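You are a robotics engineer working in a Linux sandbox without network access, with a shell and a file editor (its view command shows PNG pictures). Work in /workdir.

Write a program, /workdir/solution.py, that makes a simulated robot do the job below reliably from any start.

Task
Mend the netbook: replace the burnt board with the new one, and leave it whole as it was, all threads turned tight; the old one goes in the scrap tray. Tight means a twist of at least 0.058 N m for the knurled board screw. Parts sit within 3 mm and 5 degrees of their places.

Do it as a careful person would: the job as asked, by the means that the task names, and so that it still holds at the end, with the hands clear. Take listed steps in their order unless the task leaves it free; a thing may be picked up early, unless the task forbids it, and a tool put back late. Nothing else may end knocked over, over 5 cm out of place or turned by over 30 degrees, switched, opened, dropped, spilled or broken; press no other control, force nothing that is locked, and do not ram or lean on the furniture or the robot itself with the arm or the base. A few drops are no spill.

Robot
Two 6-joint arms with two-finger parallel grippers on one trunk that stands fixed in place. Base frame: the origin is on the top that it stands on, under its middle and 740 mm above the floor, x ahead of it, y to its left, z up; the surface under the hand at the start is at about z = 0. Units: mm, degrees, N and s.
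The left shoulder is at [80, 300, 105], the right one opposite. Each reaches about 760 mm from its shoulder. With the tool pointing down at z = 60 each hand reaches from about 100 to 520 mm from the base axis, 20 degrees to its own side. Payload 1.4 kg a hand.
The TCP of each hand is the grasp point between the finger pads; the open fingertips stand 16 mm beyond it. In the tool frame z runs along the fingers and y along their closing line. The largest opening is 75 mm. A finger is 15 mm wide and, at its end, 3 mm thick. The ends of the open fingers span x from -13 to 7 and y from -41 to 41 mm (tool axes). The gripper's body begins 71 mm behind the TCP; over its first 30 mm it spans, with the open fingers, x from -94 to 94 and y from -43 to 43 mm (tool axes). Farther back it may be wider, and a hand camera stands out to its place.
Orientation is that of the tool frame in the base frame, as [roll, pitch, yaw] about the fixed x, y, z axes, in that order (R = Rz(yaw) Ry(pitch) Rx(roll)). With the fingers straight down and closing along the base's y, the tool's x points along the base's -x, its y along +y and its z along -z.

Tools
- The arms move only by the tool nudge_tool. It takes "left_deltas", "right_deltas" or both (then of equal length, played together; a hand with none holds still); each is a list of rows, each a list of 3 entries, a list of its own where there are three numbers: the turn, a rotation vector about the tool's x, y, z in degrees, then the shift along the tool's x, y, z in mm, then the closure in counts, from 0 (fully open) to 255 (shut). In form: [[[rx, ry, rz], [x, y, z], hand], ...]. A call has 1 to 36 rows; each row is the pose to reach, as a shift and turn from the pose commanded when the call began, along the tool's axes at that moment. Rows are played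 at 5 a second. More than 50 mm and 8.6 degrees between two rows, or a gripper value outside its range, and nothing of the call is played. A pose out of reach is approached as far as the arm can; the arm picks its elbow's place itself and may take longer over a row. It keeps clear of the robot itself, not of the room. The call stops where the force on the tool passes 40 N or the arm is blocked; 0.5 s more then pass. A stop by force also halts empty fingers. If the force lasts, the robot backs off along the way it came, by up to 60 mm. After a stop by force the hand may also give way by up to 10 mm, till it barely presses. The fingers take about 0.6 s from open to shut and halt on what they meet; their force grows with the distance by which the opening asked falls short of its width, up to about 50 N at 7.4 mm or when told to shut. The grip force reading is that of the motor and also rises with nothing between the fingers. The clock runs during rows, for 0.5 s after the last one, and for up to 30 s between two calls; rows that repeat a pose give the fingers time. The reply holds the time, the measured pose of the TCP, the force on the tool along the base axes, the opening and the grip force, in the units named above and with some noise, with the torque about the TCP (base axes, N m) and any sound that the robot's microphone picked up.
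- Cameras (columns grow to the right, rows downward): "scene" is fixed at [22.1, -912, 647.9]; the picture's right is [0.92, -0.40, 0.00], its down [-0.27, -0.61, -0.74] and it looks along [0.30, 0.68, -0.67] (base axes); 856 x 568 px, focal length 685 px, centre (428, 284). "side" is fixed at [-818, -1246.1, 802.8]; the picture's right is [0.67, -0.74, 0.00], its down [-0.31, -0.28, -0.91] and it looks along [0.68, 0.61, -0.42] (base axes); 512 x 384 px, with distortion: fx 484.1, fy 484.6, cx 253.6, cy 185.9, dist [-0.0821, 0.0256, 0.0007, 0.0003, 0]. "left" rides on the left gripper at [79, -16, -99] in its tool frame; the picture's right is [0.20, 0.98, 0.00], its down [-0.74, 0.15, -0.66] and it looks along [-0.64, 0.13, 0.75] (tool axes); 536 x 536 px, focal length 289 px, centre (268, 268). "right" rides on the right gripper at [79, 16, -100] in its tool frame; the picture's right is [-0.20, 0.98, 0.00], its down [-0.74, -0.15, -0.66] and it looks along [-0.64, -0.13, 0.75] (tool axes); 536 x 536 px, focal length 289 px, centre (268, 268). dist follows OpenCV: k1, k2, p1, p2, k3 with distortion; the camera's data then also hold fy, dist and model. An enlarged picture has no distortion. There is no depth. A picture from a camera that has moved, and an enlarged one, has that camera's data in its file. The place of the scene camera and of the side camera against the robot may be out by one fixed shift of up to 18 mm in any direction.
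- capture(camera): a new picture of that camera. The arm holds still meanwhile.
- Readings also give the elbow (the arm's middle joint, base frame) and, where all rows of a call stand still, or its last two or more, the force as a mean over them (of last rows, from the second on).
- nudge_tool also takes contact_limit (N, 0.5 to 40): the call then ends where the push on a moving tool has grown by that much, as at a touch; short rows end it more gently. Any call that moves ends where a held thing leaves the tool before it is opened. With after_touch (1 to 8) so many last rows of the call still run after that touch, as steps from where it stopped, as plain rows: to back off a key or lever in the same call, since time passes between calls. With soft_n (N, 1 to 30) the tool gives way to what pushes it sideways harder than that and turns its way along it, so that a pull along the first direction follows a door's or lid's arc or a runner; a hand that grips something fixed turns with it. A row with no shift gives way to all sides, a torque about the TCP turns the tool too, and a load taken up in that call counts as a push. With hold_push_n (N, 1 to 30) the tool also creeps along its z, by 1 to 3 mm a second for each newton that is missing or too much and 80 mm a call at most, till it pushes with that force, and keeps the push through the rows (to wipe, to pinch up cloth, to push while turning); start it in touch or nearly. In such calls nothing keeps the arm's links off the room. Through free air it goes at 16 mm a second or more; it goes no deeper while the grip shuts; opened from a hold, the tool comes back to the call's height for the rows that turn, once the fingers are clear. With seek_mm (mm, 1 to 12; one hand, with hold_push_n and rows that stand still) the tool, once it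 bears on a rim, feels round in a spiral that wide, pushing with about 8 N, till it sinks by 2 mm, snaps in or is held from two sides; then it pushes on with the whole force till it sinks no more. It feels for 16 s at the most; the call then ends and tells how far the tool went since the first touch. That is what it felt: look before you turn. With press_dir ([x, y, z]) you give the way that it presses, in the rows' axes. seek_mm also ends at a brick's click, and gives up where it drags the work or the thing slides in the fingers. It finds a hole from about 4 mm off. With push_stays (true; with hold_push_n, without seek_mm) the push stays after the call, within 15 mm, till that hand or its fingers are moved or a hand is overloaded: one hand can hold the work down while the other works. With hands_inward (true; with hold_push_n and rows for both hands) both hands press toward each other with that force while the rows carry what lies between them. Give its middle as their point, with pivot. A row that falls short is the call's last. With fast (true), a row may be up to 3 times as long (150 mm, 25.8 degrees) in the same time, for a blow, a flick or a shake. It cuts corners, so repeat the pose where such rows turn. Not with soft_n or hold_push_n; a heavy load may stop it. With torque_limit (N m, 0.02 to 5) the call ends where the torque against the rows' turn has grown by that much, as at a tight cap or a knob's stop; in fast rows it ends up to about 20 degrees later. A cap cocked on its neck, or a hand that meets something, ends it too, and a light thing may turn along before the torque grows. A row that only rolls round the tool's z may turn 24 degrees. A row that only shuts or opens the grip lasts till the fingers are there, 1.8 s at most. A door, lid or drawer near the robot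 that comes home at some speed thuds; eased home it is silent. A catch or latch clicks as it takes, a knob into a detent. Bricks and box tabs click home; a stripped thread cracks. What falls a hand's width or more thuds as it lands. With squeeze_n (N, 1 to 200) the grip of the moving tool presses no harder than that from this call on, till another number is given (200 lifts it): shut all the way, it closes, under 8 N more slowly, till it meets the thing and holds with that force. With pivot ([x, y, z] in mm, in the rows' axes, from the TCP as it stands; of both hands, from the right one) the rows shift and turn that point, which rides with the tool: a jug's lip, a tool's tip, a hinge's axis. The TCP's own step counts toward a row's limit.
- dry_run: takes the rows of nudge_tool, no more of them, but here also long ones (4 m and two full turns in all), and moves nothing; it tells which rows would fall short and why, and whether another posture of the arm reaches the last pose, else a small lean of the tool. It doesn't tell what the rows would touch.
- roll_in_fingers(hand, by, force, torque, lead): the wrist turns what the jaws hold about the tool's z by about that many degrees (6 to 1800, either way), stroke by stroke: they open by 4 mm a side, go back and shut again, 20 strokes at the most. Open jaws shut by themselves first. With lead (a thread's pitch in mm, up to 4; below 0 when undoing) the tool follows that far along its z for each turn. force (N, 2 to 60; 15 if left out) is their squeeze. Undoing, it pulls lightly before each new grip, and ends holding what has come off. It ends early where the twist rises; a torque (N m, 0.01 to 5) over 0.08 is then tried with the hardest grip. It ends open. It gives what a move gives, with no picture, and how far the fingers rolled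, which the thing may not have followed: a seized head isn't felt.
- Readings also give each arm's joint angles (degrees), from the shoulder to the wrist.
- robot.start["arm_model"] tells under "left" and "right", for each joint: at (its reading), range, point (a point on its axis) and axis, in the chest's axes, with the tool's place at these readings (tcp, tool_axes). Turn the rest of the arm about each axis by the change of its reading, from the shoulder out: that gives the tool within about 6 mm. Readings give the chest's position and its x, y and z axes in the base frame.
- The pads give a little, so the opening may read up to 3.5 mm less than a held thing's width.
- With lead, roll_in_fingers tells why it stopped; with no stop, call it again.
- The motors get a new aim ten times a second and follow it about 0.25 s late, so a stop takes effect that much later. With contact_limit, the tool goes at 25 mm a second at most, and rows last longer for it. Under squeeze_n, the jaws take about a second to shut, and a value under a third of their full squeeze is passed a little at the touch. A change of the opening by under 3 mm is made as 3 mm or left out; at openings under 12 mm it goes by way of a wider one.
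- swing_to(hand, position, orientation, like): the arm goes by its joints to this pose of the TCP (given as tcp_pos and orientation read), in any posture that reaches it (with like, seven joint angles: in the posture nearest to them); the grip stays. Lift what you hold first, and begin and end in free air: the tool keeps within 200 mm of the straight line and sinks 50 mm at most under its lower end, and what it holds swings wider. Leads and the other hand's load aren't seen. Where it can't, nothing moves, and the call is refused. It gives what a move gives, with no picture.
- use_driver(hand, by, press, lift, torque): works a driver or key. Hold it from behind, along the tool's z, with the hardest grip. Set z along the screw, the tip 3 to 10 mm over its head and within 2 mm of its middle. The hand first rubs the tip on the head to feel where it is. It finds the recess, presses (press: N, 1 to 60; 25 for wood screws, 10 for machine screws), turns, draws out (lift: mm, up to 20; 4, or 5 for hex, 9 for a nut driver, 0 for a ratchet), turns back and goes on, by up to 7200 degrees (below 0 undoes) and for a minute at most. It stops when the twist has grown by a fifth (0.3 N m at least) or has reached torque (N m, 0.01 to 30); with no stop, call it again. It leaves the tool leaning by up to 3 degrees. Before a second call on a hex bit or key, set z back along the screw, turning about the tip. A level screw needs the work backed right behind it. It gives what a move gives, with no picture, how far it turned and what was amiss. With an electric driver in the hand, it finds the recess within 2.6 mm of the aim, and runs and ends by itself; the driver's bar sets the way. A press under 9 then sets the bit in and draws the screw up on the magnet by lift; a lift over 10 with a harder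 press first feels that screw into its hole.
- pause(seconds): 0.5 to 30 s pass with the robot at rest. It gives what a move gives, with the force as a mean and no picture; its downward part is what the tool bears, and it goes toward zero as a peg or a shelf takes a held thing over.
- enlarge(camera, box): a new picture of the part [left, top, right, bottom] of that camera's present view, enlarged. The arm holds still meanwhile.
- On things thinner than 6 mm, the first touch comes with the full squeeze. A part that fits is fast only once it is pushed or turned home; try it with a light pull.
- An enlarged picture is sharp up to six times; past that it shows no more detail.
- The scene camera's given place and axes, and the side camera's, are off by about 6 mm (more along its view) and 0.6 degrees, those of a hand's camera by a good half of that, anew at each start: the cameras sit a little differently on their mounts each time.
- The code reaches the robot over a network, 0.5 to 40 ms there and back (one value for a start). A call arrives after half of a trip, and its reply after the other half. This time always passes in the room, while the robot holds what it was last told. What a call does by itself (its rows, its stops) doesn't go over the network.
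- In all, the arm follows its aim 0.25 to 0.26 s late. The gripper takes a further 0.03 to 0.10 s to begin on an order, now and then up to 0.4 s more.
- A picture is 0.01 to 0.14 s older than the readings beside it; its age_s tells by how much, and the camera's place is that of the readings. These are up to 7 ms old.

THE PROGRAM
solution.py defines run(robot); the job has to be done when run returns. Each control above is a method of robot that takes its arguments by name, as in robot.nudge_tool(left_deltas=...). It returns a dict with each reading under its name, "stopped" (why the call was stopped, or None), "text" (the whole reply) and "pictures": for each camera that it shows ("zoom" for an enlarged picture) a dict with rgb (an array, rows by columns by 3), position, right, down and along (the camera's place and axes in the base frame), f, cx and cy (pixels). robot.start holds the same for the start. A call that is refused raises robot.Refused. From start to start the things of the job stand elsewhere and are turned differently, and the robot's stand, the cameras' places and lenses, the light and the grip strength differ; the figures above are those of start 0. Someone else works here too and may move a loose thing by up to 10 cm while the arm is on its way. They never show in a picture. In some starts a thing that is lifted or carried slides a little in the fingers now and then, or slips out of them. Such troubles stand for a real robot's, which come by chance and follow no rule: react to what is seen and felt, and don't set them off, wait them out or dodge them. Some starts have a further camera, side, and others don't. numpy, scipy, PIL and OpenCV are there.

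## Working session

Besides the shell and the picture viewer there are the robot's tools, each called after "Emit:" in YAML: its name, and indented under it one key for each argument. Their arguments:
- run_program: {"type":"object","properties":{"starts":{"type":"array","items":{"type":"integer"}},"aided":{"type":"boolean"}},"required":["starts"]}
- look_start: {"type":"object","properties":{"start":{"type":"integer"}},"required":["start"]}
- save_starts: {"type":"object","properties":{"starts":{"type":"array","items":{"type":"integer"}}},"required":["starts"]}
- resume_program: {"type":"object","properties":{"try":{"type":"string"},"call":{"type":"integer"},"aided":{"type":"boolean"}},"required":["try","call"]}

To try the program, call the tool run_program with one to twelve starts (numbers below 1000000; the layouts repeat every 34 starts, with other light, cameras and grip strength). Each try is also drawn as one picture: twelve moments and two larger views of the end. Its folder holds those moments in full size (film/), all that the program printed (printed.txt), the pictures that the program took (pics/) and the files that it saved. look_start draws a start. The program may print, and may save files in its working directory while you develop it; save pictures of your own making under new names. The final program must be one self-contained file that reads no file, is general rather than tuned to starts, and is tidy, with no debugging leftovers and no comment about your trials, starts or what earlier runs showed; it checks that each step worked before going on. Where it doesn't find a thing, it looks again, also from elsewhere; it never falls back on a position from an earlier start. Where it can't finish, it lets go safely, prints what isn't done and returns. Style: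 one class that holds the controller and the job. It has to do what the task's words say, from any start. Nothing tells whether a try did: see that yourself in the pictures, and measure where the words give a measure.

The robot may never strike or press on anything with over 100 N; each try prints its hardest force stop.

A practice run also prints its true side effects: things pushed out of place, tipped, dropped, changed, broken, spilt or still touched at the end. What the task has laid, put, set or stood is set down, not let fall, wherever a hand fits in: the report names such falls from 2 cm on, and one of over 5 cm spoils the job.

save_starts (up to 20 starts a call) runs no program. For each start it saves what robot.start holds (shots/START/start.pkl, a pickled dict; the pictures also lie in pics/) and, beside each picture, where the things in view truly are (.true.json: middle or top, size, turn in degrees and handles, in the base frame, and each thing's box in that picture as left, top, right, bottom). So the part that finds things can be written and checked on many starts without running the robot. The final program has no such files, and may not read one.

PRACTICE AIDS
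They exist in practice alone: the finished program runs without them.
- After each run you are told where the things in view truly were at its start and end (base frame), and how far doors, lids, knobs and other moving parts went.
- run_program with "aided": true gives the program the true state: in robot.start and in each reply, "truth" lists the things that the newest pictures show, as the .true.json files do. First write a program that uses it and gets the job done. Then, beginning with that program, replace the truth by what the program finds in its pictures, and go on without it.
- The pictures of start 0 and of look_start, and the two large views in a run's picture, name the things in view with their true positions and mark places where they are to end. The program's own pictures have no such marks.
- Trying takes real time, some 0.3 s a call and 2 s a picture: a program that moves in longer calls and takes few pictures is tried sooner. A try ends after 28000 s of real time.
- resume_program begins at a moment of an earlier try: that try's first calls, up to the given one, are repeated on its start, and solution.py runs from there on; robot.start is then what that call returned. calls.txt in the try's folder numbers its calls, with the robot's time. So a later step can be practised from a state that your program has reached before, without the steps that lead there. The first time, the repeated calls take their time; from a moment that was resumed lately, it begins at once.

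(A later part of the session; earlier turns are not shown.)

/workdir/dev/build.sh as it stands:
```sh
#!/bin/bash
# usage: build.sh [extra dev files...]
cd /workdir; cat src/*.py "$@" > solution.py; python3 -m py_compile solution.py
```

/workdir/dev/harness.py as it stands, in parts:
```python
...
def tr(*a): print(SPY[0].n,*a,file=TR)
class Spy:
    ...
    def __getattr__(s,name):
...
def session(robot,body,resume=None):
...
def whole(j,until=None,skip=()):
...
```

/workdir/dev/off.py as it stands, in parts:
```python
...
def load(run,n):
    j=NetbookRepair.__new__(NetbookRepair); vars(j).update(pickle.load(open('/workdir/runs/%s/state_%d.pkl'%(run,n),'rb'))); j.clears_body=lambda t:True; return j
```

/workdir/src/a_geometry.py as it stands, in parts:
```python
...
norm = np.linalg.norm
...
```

Emit:
run_program:
  starts: [313,315,316,317,318,319,320,321,322,323,324,325]

```text
start 313: the program ran to its end; ended at 1124 s after 981 calls; force stops 0; side effects: none; picture: runs/034_start313/film.png
truly, at the start (base frame, mm): new board middle [490.0, 20.0, 12.0], turned 75.0 degrees; knurled board screw middle [403.0, -167.0, 19.0], turned -90.0 degrees; knurled board screw middle [336.0, -167.0, 19.0], turned -90.0 degrees; knurled board screw middle [336.0, -272.0, 19.0], turned -90.0 degrees; netbook cooler middle [382.0, -303.0, 20.0], turned -90.0 degrees; netbook battery middle [289.0, -257.0, 18.0], turned -90.0 degrees; burnt board middle [366.0, -219.0, 21.0], turned -90.0 degrees; scrap top [295.0, -523.0, 4.0], turned -89.0 degrees; red power plug middle [292.0, 223.0, 6.0], turned 180.0 degrees; netbook leaflet middle [590.0, -281.0, 133.0], turned -90.0 degrees; wiring chart middle [603.0, 375.0, 133.0], turned -90.0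 degrees; black power plug middle [222.0, 218.0, 6.0], turned 180.0 degrees; green data plug middle [257.0, 163.0, 5.0], turned 180.0 degrees; blue data plug middle [187.0, 173.0, 5.0], turned 180.0 degrees; scrap tray middle [295.0, -523.0, 13.0], turned -89.0 degrees; foam pad middle [386.0, -9.0, 5.0], turned -89.0 degrees
truly, at the end (base frame, mm): new board middle [366.0, -219.0, 21.0], turned -90.0 degrees; knurled board screw middle [403.0, -167.0, 19.0], turned 180.0 degrees; knurled board screw middle [336.0, -168.0, 19.0], turned -174.0 degrees; knurled board screw middle [336.0, -272.0, 19.0], turned -175.0 degrees; netbook cooler middle [382.0, -303.0, 20.0], turned -90.0 degrees; netbook battery middle [288.0, -258.0, 18.0], turned -90.0 degrees; burnt board middle [296.0, -525.0, 10.0], turned -89.0 degrees; scrap top [295.0, -523.0, 4.0], turned -89.0 degrees; red power plug middle [292.0, 223.0, 6.0], turned 180.0 degrees; wiring chart middle [603.0, 375.0, 133.0], turned -90.0 degrees; black power plug middle [222.0, 218.0, 6.0], turned 180.0 degrees; green data plug middle [257.0, 163.0, 5.0], turned 180.0 degrees; blue data plug middle [187.0, 173.0, 5.0], turned 180.0 degrees; scrap tray middle [295.0, -523.0, 13.0], turned -89.0 degrees; netbook leaflet middle [590.0, -281.0, 133.0], turned -90.0 degrees; foam pad middle [386.0, -9.0, 5.0], turned -89.0 degrees
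mended; twists [0.127, 0.103, 0.117]
real time 1127 cpu 63

start 315: the program ran to its end; ended at 1066 s after 988 calls; force stops 0; side effects: none; picture: runs/034_start315/film.png
truly, at the start (base frame, mm): new board middle [471.0, -37.0, 16.0], turned 12.0 degrees; knurled board screw middle [403.0, -217.0, 19.0], turned -90.0 degrees; knurled board screw middle [336.0, -217.0, 19.0], turned -90.0 degrees; knurled board screw middle [336.0, -322.0, 19.0], turned -90.0 degrees; netbook cooler middle [382.0, -353.0, 20.0], turned -90.0 degrees; netbook battery middle [289.0, -307.0, 18.0], turned -90.0 degrees; burnt board middle [366.0, -269.0, 21.0], turned -90.0 degrees; scrap top [312.0, -563.0, 4.0], turned -98.0 degrees; wiring chart middle [603.0, 325.0, 133.0], turned -90.0 degrees; netbook leaflet middle [582.0, -388.0, 133.0], turned -89.0 degrees; red power plug middle [292.0, 173.0, 6.0], turned 180.0 degrees; yellow network plug middle [327.0, 117.0, 7.0], turned 180.0 degrees; black power plug middle [222.0, 168.0, 6.0], turned 180.0 degrees; foam pad middle [419.0, -75.0, 5.0], turned -108.0 degrees; green data plug middle [257.0, 113.0, 5.0], turned 180.0 degrees; blue data plug middle [187.0, 123.0, 5.0], turned 180.0 degrees
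truly, at the end (base frame, mm): new board middle [366.0, -269.0, 21.0], turned -90.0 degrees; knurled board screw middle [403.0, -218.0, 19.0], turned 176.0 degrees; knurled board screw middle [336.0, -218.0, 19.0], turned -175.0 degrees; knurled board screw middle [336.0, -321.0, 19.0], turned -166.0 degrees; netbook cooler middle [382.0, -353.0, 20.0], turned -90.0 degrees; netbook battery middle [288.0, -307.0, 18.0], turned -90.0 degrees; burnt board middle [311.0, -563.0, 10.0], turned -98.0 degrees; scrap top [312.0, -563.0, 4.0], turned -98.0 degrees; wiring chart middle [603.0, 325.0, 133.0], turned -90.0 degrees; red power plug middle [292.0, 173.0, 6.0], turned 180.0 degrees; yellow network plug middle [327.0, 117.0, 7.0], turned 180.0 degrees; black power plug middle [222.0, 168.0, 6.0], turned 180.0 degrees; green data plug middle [257.0, 113.0, 5.0], turned 180.0 degrees; scrap tray middle [312.0, -563.0, 13.0], turned -98.0 degrees; netbook leaflet middle [582.0, -388.0, 133.0], turned -89.0 degrees; foam pad middle [419.0, -75.0, 5.0], turned -108.0 degrees
mended; twists [0.13, 0.108, 0.096]
real time 1098 cpu 59

start 316: the program ran to its end; ended at 1150 s after 1007 calls; force stops 0; side effects: none; picture: runs/034_start316/film.png
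truly, at the start (base frame, mm): new board middle [463.0, 39.0, 15.0], turned 172.0 degrees; knurled board screw middle [403.0, -167.0, 19.0], turned -90.0 degrees; knurled board screw middle [336.0, -167.0, 19.0], turned -90.0 degrees; knurled board screw middle [336.0, -272.0, 19.0], turned -90.0 degrees; netbook cooler middle [382.0, -303.0, 20.0], turned -90.0 degrees; netbook battery middle [289.0, -257.0, 18.0], turned -90.0 degrees; burnt board middle [366.0, -219.0, 21.0], turned -90.0 degrees; scrap top [400.0, -525.0, 4.0], turned -83.0 degrees; red power plug middle [292.0, 223.0, 6.0], turned 180.0 degrees; yellow network plug middle [327.0, 167.0, 7.0], turned 180.0 degrees; netbook leaflet middle [602.0, -302.0, 133.0], turned -91.0 degrees; wiring chart middle [603.0, 375.0, 133.0], turned -90.0 degrees; green data plug middle [257.0, 163.0, 5.0], turned 180.0 degrees; scrap tray middle [400.0, -525.0, 13.0], turned -83.0 degrees; foam pad middle [406.0, 8.0, 5.0], turned -78.0 degrees
truly, at the end (base frame, mm): new board middle [366.0, -220.0, 21.0], turned -91.0 degrees; knurled board screw middle [403.0, -167.0, 19.0], turned 167.0 degrees; knurled board screw middle [336.0, -167.0, 19.0], turned -167.0 degrees; knurled board screw middle [336.0, -272.0, 19.0], turned -179.0 degrees; netbook cooler middle [382.0, -303.0, 20.0], turned -90.0 degrees; netbook battery middle [288.0, -257.0, 18.0], turned -90.0 degrees; burnt board middle [399.0, -524.0, 10.0], turned -83.0 degrees; scrap top [400.0, -525.0, 4.0], turned -83.0 degrees; red power plug middle [292.0, 223.0, 6.0], turned 180.0 degrees; yellow network plug middle [327.0, 167.0, 7.0], turned 180.0 degrees; wiring chart middle [603.0, 375.0, 133.0], turned -90.0 degrees; green data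 plug middle [257.0, 163.0, 5.0], turned 180.0 degrees; scrap tray middle [400.0, -525.0, 13.0], turned -83.0 degrees; netbook leaflet middle [602.0, -302.0, 133.0], turned -91.0 degrees; foam pad middle [406.0, 8.0, 5.0], turned -78.0 degrees
mended; twists [0.155, 0.136, 0.098]
real time 1182 cpu 87

start 317: the program ran to its end; ended at 1197 s after 1069 calls; force stops 0; side effects: none; picture: runs/034_start317/film.png
truly, at the start (base frame, mm): new board middle [470.0, 31.0, 16.0], turned 133.0 degrees; knurled board screw middle [403.0, -167.0, 19.0], turned -90.0 degrees; knurled board screw middle [336.0, -167.0, 19.0], turned -90.0 degrees; knurled board screw middle [336.0, -272.0, 19.0], turned -90.0 degrees; netbook cooler middle [382.0, -303.0, 20.0], turned -90.0 degrees; netbook battery middle [289.0, -257.0, 18.0], turned -90.0 degrees; burnt board middle [366.0, -219.0, 21.0], turned -90.0 degrees; scrap top [370.0, -529.0, 4.0], turned -100.0 degrees; red power plug middle [292.0, 223.0, 6.0], turned 180.0 degrees; yellow network plug middle [327.0, 167.0, 7.0], turned 180.0 degrees; netbook leaflet middle [596.0, -342.0, 133.0], turned -89.0 degrees; wiring chart middle [603.0, 375.0, 133.0], turned -90.0 degrees; black power plug middle [222.0, 218.0, 6.0], turned 180.0 degrees; green data plug middle [257.0, 163.0, 5.0], turned 180.0 degrees; scrap tray middle [370.0, -529.0, 13.0], turned -100.0 degrees; blue data plug middle [187.0, 173.0, 5.0], turned 180.0 degrees
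truly, at the end (base frame, mm): new board middle [366.0, -219.0, 21.0], turned -91.0 degrees; knurled board screw middle [403.0, -168.0, 19.0], turned -172.0 degrees; knurled board screw middle [336.0, -168.0, 19.0], turned -168.0 degrees; knurled board screw middle [336.0, -271.0, 19.0], turned -169.0 degrees; netbook cooler middle [382.0, -303.0, 20.0], turned -90.0 degrees; netbook battery middle [288.0, -258.0, 18.0], turned -90.0 degrees; burnt board middle [371.0, -530.0, 10.0], turned 80.0 degrees; scrap top [370.0, -529.0, 4.0], turned -100.0 degrees; red power plug middle [292.0, 223.0, 6.0], turned 180.0 degrees; yellow network plug middle [327.0, 167.0, 7.0], turned 180.0 degrees; wiring chart middle [603.0, 375.0, 133.0], turned -90.0 degrees; black power plug middle [222.0, 218.0, 6.0], turned 180.0 degrees; green data plug middle [257.0, 163.0, 5.0], turned 180.0 degrees; blue data plug middle [187.0, 173.0, 5.0], turned 180.0 degrees; netbook leaflet middle [596.0, -342.0, 133.0], turned -89.0 degrees; scrap tray middle [370.0, -529.0, 13.0], turned -100.0 degrees
mended; twists [0.114, 0.123, 0.107]
real time 1254 cpu 98

start 318: the program ran to its end; ended at 1120 s after 1024 calls; force stops 0; side effects: none; picture: runs/034_start318/film.png
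truly, at the start (base frame, mm): new board middle [455.0, -1.0, 14.0], turned -45.0 degrees; knurled board screw middle [403.0, -217.0, 19.0], turned -90.0 degrees; knurled board screw middle [336.0, -217.0, 19.0], turned -90.0 degrees; knurled board screw middle [336.0, -322.0, 19.0], turned -90.0 degrees; netbook cooler middle [382.0, -353.0, 20.0], turned -90.0 degrees; netbook battery middle [289.0, -307.0, 18.0], turned -90.0 degrees; burnt board middle [366.0, -269.0, 21.0], turned -90.0 degrees; scrap top [352.0, -587.0, 4.0], turned -88.0 degrees; netbook leaflet middle [594.0, -326.0, 133.0], turned -91.0 degrees; wiring chart middle [603.0, 325.0, 133.0], turned -90.0 degrees; red power plug middle [292.0, 173.0, 6.0], turned 180.0 degrees; yellow network plug middle [327.0, 117.0, 7.0], turned 180.0 degrees; black power plug middle [222.0, 168.0, 6.0], turned 180.0 degrees; green data plug middle [257.0, 113.0, 5.0], turned 180.0 degrees; foam pad middle [383.0, -53.0, 5.0], turned -90.0 degrees; blue data plug middle [187.0, 123.0, 5.0], turned 180.0 degrees
truly, at the end (base frame, mm): new board middle [366.0, -270.0, 21.0], turned -90.0 degrees; knurled board screw middle [403.0, -218.0, 19.0], turned -177.0 degrees; knurled board screw middle [336.0, -217.0, 19.0], turned 173.0 degrees; knurled board screw middle [336.0, -322.0, 19.0], turned -168.0 degrees; netbook cooler middle [382.0, -353.0, 20.0], turned -90.0 degrees; netbook battery middle [288.0, -308.0, 18.0], turned -90.0 degrees; burnt board middle [353.0, -587.0, 10.0], turned -88.0 degrees; scrap top [352.0, -587.0, 4.0], turned -88.0 degrees; wiring chart middle [603.0, 325.0, 133.0], turned -90.0 degrees; red power plug middle [292.0, 173.0, 6.0], turned 180.0 degrees; black power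 plug middle [222.0, 168.0, 6.0], turned 180.0 degrees; green data plug middle [257.0, 113.0, 5.0], turned 180.0 degrees; netbook leaflet middle [594.0, -326.0, 133.0], turned -91.0 degrees; foam pad middle [383.0, -53.0, 5.0], turned -90.0 degrees; blue data plug middle [187.0, 123.0, 5.0], turned 180.0 degrees; scrap tray middle [352.0, -587.0, 13.0], turned -88.0 degrees
mended; twists [0.121, 0.104, 0.098]
real time 1151 cpu 66

start 319: the program ran to its end; ended at 1121 s after 1008 calls; force stops 0; side effects: none; picture: runs/034_start319/film.png
truly, at the start (base frame, mm): new board middle [345.0, 50.0, 17.0], turned -16.0 degrees; knurled board screw middle [403.0, -167.0, 19.0], turned -90.0 degrees; knurled board screw middle [336.0, -167.0, 19.0], turned -90.0 degrees; knurled board screw middle [336.0, -272.0, 19.0], turned -90.0 degrees; netbook cooler middle [382.0, -303.0, 20.0], turned -90.0 degrees; netbook battery middle [289.0, -257.0, 18.0], turned -90.0 degrees; burnt board middle [366.0, -219.0, 21.0], turned -90.0 degrees; scrap top [352.0, -520.0, 4.0], turned -87.0 degrees; yellow network plug middle [327.0, 167.0, 7.0], turned 180.0 degrees; netbook leaflet middle [588.0, -276.0, 133.0], turned -88.0 degrees; wiring chart middle [603.0, 375.0, 133.0], turned -90.0 degrees; green data plug middle [257.0, 163.0, 5.0], turned 180.0 degrees; scrap tray middle [352.0, -520.0, 13.0], turned -87.0 degrees; foam pad middle [387.0, -5.0, 5.0], turned -90.0 degrees
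truly, at the end (base frame, mm): new board middle [366.0, -220.0, 21.0], turned -90.0 degrees; knurled board screw middle [403.0, -167.0, 19.0], turned -173.0 degrees; knurled board screw middle [336.0, -167.0, 19.0], turned -171.0 degrees; knurled board screw middle [336.0, -271.0, 19.0], turned -170.0 degrees; netbook cooler middle [382.0, -303.0, 20.0], turned -90.0 degrees; netbook battery middle [288.0, -258.0, 18.0], turned -90.0 degrees; burnt board middle [352.0, -520.0, 10.0], turned -87.0 degrees; scrap top [352.0, -520.0, 4.0], turned -87.0 degrees; yellow network plug middle [327.0, 167.0, 7.0], turned 180.0 degrees; wiring chart middle [603.0, 375.0, 133.0], turned -90.0 degrees; green data plug middle [257.0, 163.0, 5.0], turned 180.0 degrees; scrap tray middle [352.0, -520.0, 13.0], turned -87.0 degrees; netbook leaflet middle [588.0, -276.0, 133.0], turned -88.0 degrees; foam pad middle [387.0, -6.0, 5.0], turned -90.0 degrees
Trouble in taking the cooler off: the cooler slipped out of the fingers.
mended; twists [0.116, 0.105, 0.115]
real time 1137 cpu 68

start 320: the program ran to its end; ended at 1113 s after 987 calls; force stops 0; side effects: none; picture: runs/034_start320/film.png
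truly, at the start (base frame, mm): new board middle [410.0, 9.0, 16.0], turned 3.0 degrees; knurled board screw middle [403.0, -167.0, 19.0], turned -90.0 degrees; knurled board screw middle [336.0, -167.0, 19.0], turned -90.0 degrees; knurled board screw middle [336.0, -272.0, 19.0], turned -90.0 degrees; netbook cooler middle [382.0, -303.0, 20.0], turned -90.0 degrees; netbook battery middle [289.0, -257.0, 18.0], turned -90.0 degrees; burnt board middle [366.0, -219.0, 21.0], turned -90.0 degrees; scrap top [383.0, -533.0, 4.0], turned -76.0 degrees; yellow network plug middle [327.0, 167.0, 7.0], turned 180.0 degrees; netbook leaflet middle [601.0, -290.0, 133.0], turned -90.0 degrees; wiring chart middle [603.0, 375.0, 133.0], turned -90.0 degrees; scrap tray middle [383.0, -533.0, 13.0], turned -76.0 degrees; blue data plug middle [187.0, 173.0, 5.0], turned 180.0 degrees; foam pad middle [420.0, -39.0, 5.0], turned -90.0 degrees
truly, at the end (base frame, mm): new board middle [366.0, -219.0, 21.0], turned -90.0 degrees; knurled board screw middle [403.0, -167.0, 19.0], turned -172.0 degrees; knurled board screw middle [336.0, -168.0, 19.0], turned -175.0 degrees; knurled board screw middle [336.0, -272.0, 19.0], turned -169.0 degrees; netbook cooler middle [382.0, -303.0, 20.0], turned -90.0 degrees; netbook battery middle [288.0, -258.0, 18.0], turned -90.0 degrees; burnt board middle [383.0, -532.0, 10.0], turned -76.0 degrees; scrap top [383.0, -533.0, 4.0], turned -76.0 degrees; red power plug middle [292.0, 223.0, 6.0], turned 180.0 degrees; yellow network plug middle [327.0, 167.0, 7.0], turned 180.0 degrees; wiring chart middle [603.0, 375.0, 133.0], turned -90.0 degrees; blue data plug middle [187.0, 173.0, 5.0], turned 180.0 degrees; foam pad middle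 [420.0, -39.0, 5.0], turned -90.0 degrees; netbook leaflet middle [601.0, -290.0, 133.0], turned -90.0 degrees; scrap tray middle [383.0, -533.0, 13.0], turned -76.0 degrees
mended; twists [0.098, 0.147, 0.108]
real time 1114 cpu 61

start 321: the program ran to its end; ended at 1271 s after 1163 calls; force stops 0; side effects: none; picture: runs/034_start321/film.png
truly, at the start (base frame, mm): new board middle [493.0, 21.0, 6.0], turned 121.0 degrees; knurled board screw middle [353.0, -167.0, 19.0], turned -90.0 degrees; knurled board screw middle [286.0, -167.0, 19.0], turned -90.0 degrees; knurled board screw middle [286.0, -272.0, 19.0], turned -90.0 degrees; netbook cooler middle [332.0, -303.0, 20.0], turned -90.0 degrees; netbook battery middle [239.0, -257.0, 18.0], turned -90.0 degrees; burnt board middle [316.0, -219.0, 21.0], turned -90.0 degrees; scrap top [338.0, -534.0, 4.0], turned -96.0 degrees; netbook leaflet middle [549.0, -291.0, 133.0], turned -89.0 degrees; wiring chart middle [553.0, 375.0, 133.0], turned -90.0 degrees; red power plug middle [242.0, 223.0, 6.0], turned 180.0 degrees; yellow network plug middle [277.0, 167.0, 7.0], turned 180.0 degrees; green data plug middle [207.0, 163.0, 5.0], turned 180.0 degrees; black power plug middle [172.0, 218.0, 6.0], turned 180.0 degrees; scrap tray middle [338.0, -534.0, 13.0], turned -96.0 degrees; blue data plug middle [137.0, 173.0, 5.0], turned 180.0 degrees
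truly, at the end (base frame, mm): new board middle [316.0, -219.0, 21.0], turned -90.0 degrees; knurled board screw middle [353.0, -168.0, 19.0], turned -175.0 degrees; knurled board screw middle [286.0, -167.0, 19.0], turned -172.0 degrees; knurled board screw middle [286.0, -272.0, 19.0], turned -174.0 degrees; netbook cooler middle [332.0, -303.0, 20.0], turned -90.0 degrees; netbook battery middle [238.0, -257.0, 18.0], turned -90.0 degrees; burnt board middle [340.0, -536.0, 10.0], turned -96.0 degrees; scrap top [338.0, -534.0, 4.0], turned -96.0 degrees; wiring chart middle [553.0, 375.0, 133.0], turned -90.0 degrees; red power plug middle [242.0, 223.0, 6.0], turned 180.0 degrees; yellow network plug middle [277.0, 167.0, 7.0], turned 180.0 degrees; netbook leaflet middle [549.0, -291.0, 133.0], turned -89.0 degrees; green data plug middle [207.0, 163.0, 5.0], turned 180.0 degrees; black power plug middle [172.0, 218.0, 6.0], turned 180.0 degrees; foam pad middle [337.0, -5.0, 5.0], turned -90.0 degrees; scrap tray middle [338.0, -534.0, 13.0], turned -96.0 degrees
Trouble in clearing the screw rack: the new board slipped out of the fingers.
Trouble in fitting the new board: the new board is not where it was last seen.
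mended; twists [0.11, 0.109, 0.108]
real time 1308 cpu 88

start 322: the program ran to its end; ended at 1133 s after 1017 calls; force stops 0; side effects: none; picture: runs/034_start322/film.png
truly, at the start (base frame, mm): new board middle [322.0, 43.0, 18.0], turned 66.0 degrees; knurled board screw middle [403.0, -167.0, 19.0], turned -90.0 degrees; knurled board screw middle [336.0, -167.0, 19.0], turned -90.0 degrees; knurled board screw middle [336.0, -272.0, 19.0], turned -90.0 degrees; netbook cooler middle [382.0, -303.0, 20.0], turned -90.0 degrees; netbook battery middle [289.0, -257.0, 18.0], turned -90.0 degrees; burnt board middle [366.0, -219.0, 21.0], turned -90.0 degrees; scrap top [396.0, -514.0, 4.0], turned -87.0 degrees; red power plug middle [292.0, 223.0, 6.0], turned 180.0 degrees; yellow network plug middle [327.0, 167.0, 7.0], turned 180.0 degrees; netbook leaflet middle [597.0, -250.0, 133.0], turned -87.0 degrees; wiring chart middle [603.0, 375.0, 133.0], turned -90.0 degrees; black power plug middle [222.0, 218.0, 6.0], turned 180.0 degrees; green data plug middle [257.0, 163.0, 5.0], turned 180.0 degrees; scrap tray middle [396.0, -514.0, 13.0], turned -87.0 degrees; blue data plug middle [187.0, 173.0, 5.0], turned 180.0 degrees
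truly, at the end (base frame, mm): new board middle [366.0, -219.0, 21.0], turned -90.0 degrees; knurled board screw middle [403.0, -167.0, 19.0], turned -168.0 degrees; knurled board screw middle [336.0, -168.0, 19.0], turned 169.0 degrees; knurled board screw middle [336.0, -272.0, 19.0], turned 174.0 degrees; netbook cooler middle [382.0, -303.0, 20.0], turned -90.0 degrees; netbook battery middle [289.0, -257.0, 18.0], turned -90.0 degrees; burnt board middle [396.0, -515.0, 10.0], turned -87.0 degrees; scrap top [396.0, -514.0, 4.0], turned -87.0 degrees; red power plug middle [292.0, 223.0, 6.0], turned 180.0 degrees; yellow network plug middle [327.0, 167.0, 7.0], turned 180.0 degrees; wiring chart middle [603.0, 375.0, 133.0], turned -90.0 degrees; black power plug middle [222.0, 218.0, 6.0], turned 180.0 degrees; green data plug middle [257.0, 163.0, 5.0], turned 180.0 degrees; blue data plug middle [187.0, 173.0, 5.0], turned 180.0 degrees; netbook leaflet middle [597.0, -250.0, 133.0], turned -87.0 degrees; scrap tray middle [396.0, -514.0, 13.0], turned -87.0 degrees
Trouble in scrapping the burnt board: the burnt board slipped out of the fingers.
mended; twists [0.096, 0.129, 0.122]
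real time 1212 cpu 71

start 323: the program ran to its end; ended at 1118 s after 1015 calls; force stops 0; side effects: none; picture: runs/034_start323/film.png
truly, at the start (base frame, mm): new board middle [502.0, 12.0, 16.0], turned 103.0 degrees; knurled board screw middle [403.0, -167.0, 19.0], turned -90.0 degrees; knurled board screw middle [336.0, -167.0, 19.0], turned -90.0 degrees; knurled board screw middle [336.0, -272.0, 19.0], turned -90.0 degrees; netbook cooler middle [382.0, -303.0, 20.0], turned -90.0 degrees; netbook battery middle [289.0, -257.0, 18.0], turned -90.0 degrees; burnt board middle [366.0, -219.0, 21.0], turned -90.0 degrees; scrap top [310.0, -528.0, 4.0], turned -104.0 degrees; yellow network plug middle [327.0, 167.0, 7.0], turned 180.0 degrees; netbook leaflet middle [583.0, -343.0, 133.0], turned -89.0 degrees; wiring chart middle [603.0, 375.0, 133.0], turned -90.0 degrees; black power plug middle [222.0, 218.0, 6.0], turned 180.0 degrees; blue data plug middle [187.0, 173.0, 5.0], turned 180.0 degrees; scrap tray middle [310.0, -528.0, 13.0], turned -104.0 degrees; foam pad middle [455.0, -37.0, 5.0], turned -93.0 degrees
truly, at the end (base frame, mm): new board middle [366.0, -220.0, 21.0], turned -90.0 degrees; knurled board screw middle [403.0, -168.0, 19.0], turned 171.0 degrees; knurled board screw middle [336.0, -167.0, 19.0], turned -166.0 degrees; knurled board screw middle [336.0, -271.0, 19.0], turned -172.0 degrees; netbook cooler middle [382.0, -303.0, 20.0], turned -90.0 degrees; netbook battery middle [288.0, -258.0, 18.0], turned -90.0 degrees; burnt board middle [306.0, -526.0, 10.0], turned -104.0 degrees; scrap top [310.0, -528.0, 4.0], turned -104.0 degrees; yellow network plug middle [327.0, 167.0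, 7.0], turned 180.0 degrees; wiring chart middle [603.0, 375.0, 133.0], turned -90.0 degrees; black power plug middle [222.0, 218.0, 6.0], turned 180.0 degrees; blue data plug middle [187.0, 173.0, 5.0], turned 180.0 degrees; netbook leaflet middle [583.0, -343.0, 133.0], turned -89.0 degrees; scrap tray middle [310.0, -528.0, 13.0], turned -104.0 degrees; foam pad middle [455.0, -37.0, 5.0], turned -93.0 degrees
mended; twists [0.122, 0.12, 0.117]
real time 1157 cpu 65

start 324: the program ran to its end; ended at 1172 s after 1088 calls; force stops 0; side effects: none; picture: runs/034_start324/film.png
truly, at the start (base frame, mm): new board middle [310.0, 38.0, 18.0], turned 35.0 degrees; knurled board screw middle [403.0, -167.0, 19.0], turned -90.0 degrees; knurled board screw middle [336.0, -167.0, 19.0], turned -90.0 degrees; knurled board screw middle [336.0, -272.0, 19.0], turned -90.0 degrees; netbook cooler middle [382.0, -303.0, 20.0], turned -90.0 degrees; netbook battery middle [289.0, -257.0, 18.0], turned -90.0 degrees; burnt board middle [366.0, -219.0, 21.0], turned -90.0 degrees; scrap top [375.0, -516.0, 4.0], turned -95.0 degrees; red power plug middle [292.0, 223.0, 6.0], turned 180.0 degrees; yellow network plug middle [327.0, 167.0, 7.0], turned 180.0 degrees; netbook leaflet middle [587.0, -305.0, 133.0], turned -89.0 degrees; wiring chart middle [603.0, 375.0, 133.0], turned -90.0 degrees; black power plug middle [222.0, 218.0, 6.0], turned 180.0 degrees; green data plug middle [257.0, 163.0, 5.0], turned 180.0 degrees; scrap tray middle [375.0, -516.0, 13.0], turned -95.0 degrees; blue data plug middle [187.0, 173.0, 5.0], turned 180.0 degrees
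truly, at the end (base frame, mm): new board middle [365.0, -219.0, 21.0], turned -90.0 degrees; knurled board screw middle [403.0, -167.0, 19.0], turned -177.0 degrees; knurled board screw middle [336.0, -167.0, 19.0], turned -169.0 degrees; knurled board screw middle [336.0, -272.0, 19.0], turned -171.0 degrees; netbook cooler middle [382.0, -303.0, 20.0], turned -90.0 degrees; netbook battery middle [288.0, -258.0, 18.0], turned -90.0 degrees; burnt board middle [381.0, -515.0, 10.0], turned -95.0 degrees; scrap top [375.0, -516.0, 4.0], turned -95.0 degrees; red power plug middle [292.0, 223.0, 6.0], turned 180.0 degrees; yellow network plug middle [327.0, 167.0, 7.0], turned 180.0 degrees; wiring chart middle [603.0, 375.0, 133.0], turned -90.0 degrees; black power plug middle [222.0, 218.0, 6.0], turned 180.0 degrees; green data plug middle [257.0, 163.0, 5.0], turned 180.0 degrees; blue data plug middle [187.0, 173.0, 5.0], turned 180.0 degrees; netbook leaflet middle [587.0, -305.0, 133.0], turned -89.0 degrees; scrap tray middle [375.0, -516.0, 13.0], turned -95.0 degrees
mended; twists [0.118, 0.1, 0.111]
real time 1211 cpu 71

start 325: the program ran to its end; ended at 1145 s after 1076 calls; force stops 0; side effects: none; picture: runs/034_start325/film.png
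truly, at the start (base frame, mm): new board middle [304.0, 10.0, 18.0], turned 20.0 degrees; knurled board screw middle [353.0, -167.0, 19.0], turned -90.0 degrees; knurled board screw middle [286.0, -167.0, 19.0], turned -90.0 degrees; knurled board screw middle [286.0, -272.0, 19.0], turned -90.0 degrees; netbook cooler middle [332.0, -303.0, 20.0], turned -90.0 degrees; netbook battery middle [239.0, -257.0, 18.0], turned -90.0 degrees; burnt board middle [316.0, -219.0, 21.0], turned -90.0 degrees; scrap top [220.0, -520.0, 4.0], turned -85.0 degrees; netbook leaflet middle [542.0, -285.0, 133.0], turned -90.0 degrees; wiring chart middle [553.0, 375.0, 133.0], turned -90.0 degrees; red power plug middle [242.0, 223.0, 6.0], turned 180.0 degrees; yellow network plug middle [277.0, 167.0, 7.0], turned 180.0 degrees; green data plug middle [207.0, 163.0, 5.0], turned 180.0 degrees; black power plug middle [172.0, 218.0, 6.0], turned 180.0 degrees; scrap tray middle [220.0, -520.0, 13.0], turned -85.0 degrees; foam pad middle [334.0, -18.0, 5.0], turned -85.0 degrees
truly, at the end (base frame, mm): new board middle [317.0, -219.0, 21.0], turned -90.0 degrees; knurled board screw middle [353.0, -168.0, 19.0], turned -173.0 degrees; knurled board screw middle [286.0, -167.0, 19.0], turned -171.0 degrees; knurled board screw middle [286.0, -271.0, 19.0], turned -170.0 degrees; netbook cooler middle [332.0, -303.0, 20.0], turned -90.0 degrees; netbook battery middle [238.0, -258.0, 18.0], turned -90.0 degrees; burnt board middle [223.0, -521.0, 10.0], turned -85.0 degrees; scrap top [220.0, -519.0, 4.0], turned -85.0 degrees; wiring chart middle [553.0, 375.0, 133.0], turned -90.0 degrees; red power plug middle [242.0, 223.0, 6.0], turned 180.0 degrees; yellow network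 plug middle [277.0, 167.0, 7.0], turned 180.0 degrees; netbook leaflet middle [542.0, -285.0, 133.0], turned -90.0 degrees; green data plug middle [207.0, 163.0, 5.0], turned 180.0 degrees; foam pad middle [334.0, -18.0, 5.0], turned -85.0 degrees; black power plug middle [172.0, 218.0, 6.0], turned 180.0 degrees; scrap tray middle [220.0, -519.0, 13.0], turned -85.0 degrees
mended; twists [0.133, 0.094, 0.103]
real time 1194 cpu 73
```

```bash
cd /workdir; cp -r src dev/src_034; python3 dev/shares.py 034; python3 dev/events.py 034; cat > dev/x_stress.py <<'E'
def inject(j,kinds,p=.6):
    """dev only: let loads fall on their way"""
    rng=np.random.default_rng(); spy=j.robot; done=set()
    plain=Spy.__getattr__(spy,'nudge_tool')
    def nudge_tool(right_deltas,**k):
        rows=right_deltas; step=len(getattr(j,'done',[]))
        if j.load and any(x in j.load.name for x in kinds) and len(rows)>=8 and norm(rows[-1][1])>100 and step not in done:
            done.add(step)
            if rng.random()<p:
                n=int(rng.integers(3,min(len(rows),22))); rows=[list(r) for r in rows[:n+1]]
                for r in rows[-2:]: r[2]=int(255*(1-(j.width+9)/75))
                plain(right_deltas=rows); tr('INJECT drop',j.load.name)
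                r=dict(plain(right_deltas=[[[0,0,0],[0,0,0],255]])); r['stopped']='dropped'; return r
        return plain(right_deltas=rows,**k)
    spy.nudge_tool=nudge_tool
E
cat > dev/x3.py <<'E'
def run(robot): session(robot,lambda j:(inject(j,['board','cooler','battery'],.7),whole(j)))
E
dev/build.sh dev/harness.py dev/x_stress.py dev/x3.py
```

```text
calibrate_camera median of run minima 0.96 0.83/138@034_316:2 0.84/143@034_319:2 0.86/141@034_323:2 0.89/147@034_325:2
refit battery median of run minima 0.97 0.95/164@034_320:56 0.96/165@034_316:125 0.96/165@034_321:113 0.97/166@034_315:951
refit burnt median of run minima 0.78 0.75/266@034_325:514 0.76/263@034_324:509 0.76/265@034_321:542 0.76/268@034_318:453
refit cooler median of run minima 0.87 0.80/233@034_319:126 0.81/236@034_325:122 0.85/249@034_321:128 0.85/251@034_315:918
refit new median of run minima 0.74 0.65/252@034_316:84 0.70/255@034_323:478 0.72/216@034_320:986 0.72/239@034_325:1075
refit scrap median of run minima 0.88 0.87/124@034_321:546 0.87/132@034_323:467 0.88/128@034_315:435 0.88/128@034_320:440
see_head median of run minima 1.00 1.00/56@034_313:122 1.00/56@034_315:102 1.00/56@034_316:152 1.00/56@034_317:160
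spot battery median of run minima 0.99 0.98/168@034_316:963 0.98/168@034_317:1022 0.98/169@034_319:962 0.98/169@034_320:941
spot burnt board median of run minima 0.89 0.89/386@034_322:464
spot cooler median of run minima 0.92 0.66/195@034_319:117 0.81/237@034_321:1078 0.86/279@034_325:990 0.89/298@034_316:923
spot new board median of run minima 0.84 0.75/318@034_321:16 0.79/364@034_318:40 0.80/217@034_319:16 0.81/372@034_315:40
spot scrap tray median of run minima 0.93 0.66/79@034_315:28 0.79/85@034_324:28 0.82/152@034_316:474 0.82/153@034_319:474
spot screw rack median of run minima 0.92 0.68/146@034_319:18 0.70/137@034_325:76 0.86/163@034_315:18 0.88/189@034_320:42
tb netbook median of run minima 0.63 0.57/146@034_323:499 0.57/287@034_325:752 0.58/144@034_318:488 0.59/167@034_315:467
tb rack median of run minima 0.95 0.91/123@034_317:713 0.93/128@034_323:661 0.93/131@034_319:668 0.94/132@034_316:689
316 517:slide new board 4mm 4deg
317 533:slide new board 7mm 9deg
319 94:slide battery 6mm 3deg; 111:OUT cooler
321 53:slide new board 9mm 5deg; 55:OUT new board; 81:slide new board 4mm 4deg; 572:moved new board [-352. -319.  -83.]->[-354. -251.  -87.]
322 458:OUT burnt board
325 528:moved new board [-225. -316.  -91.]->[-216. -283.  -93.]
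```

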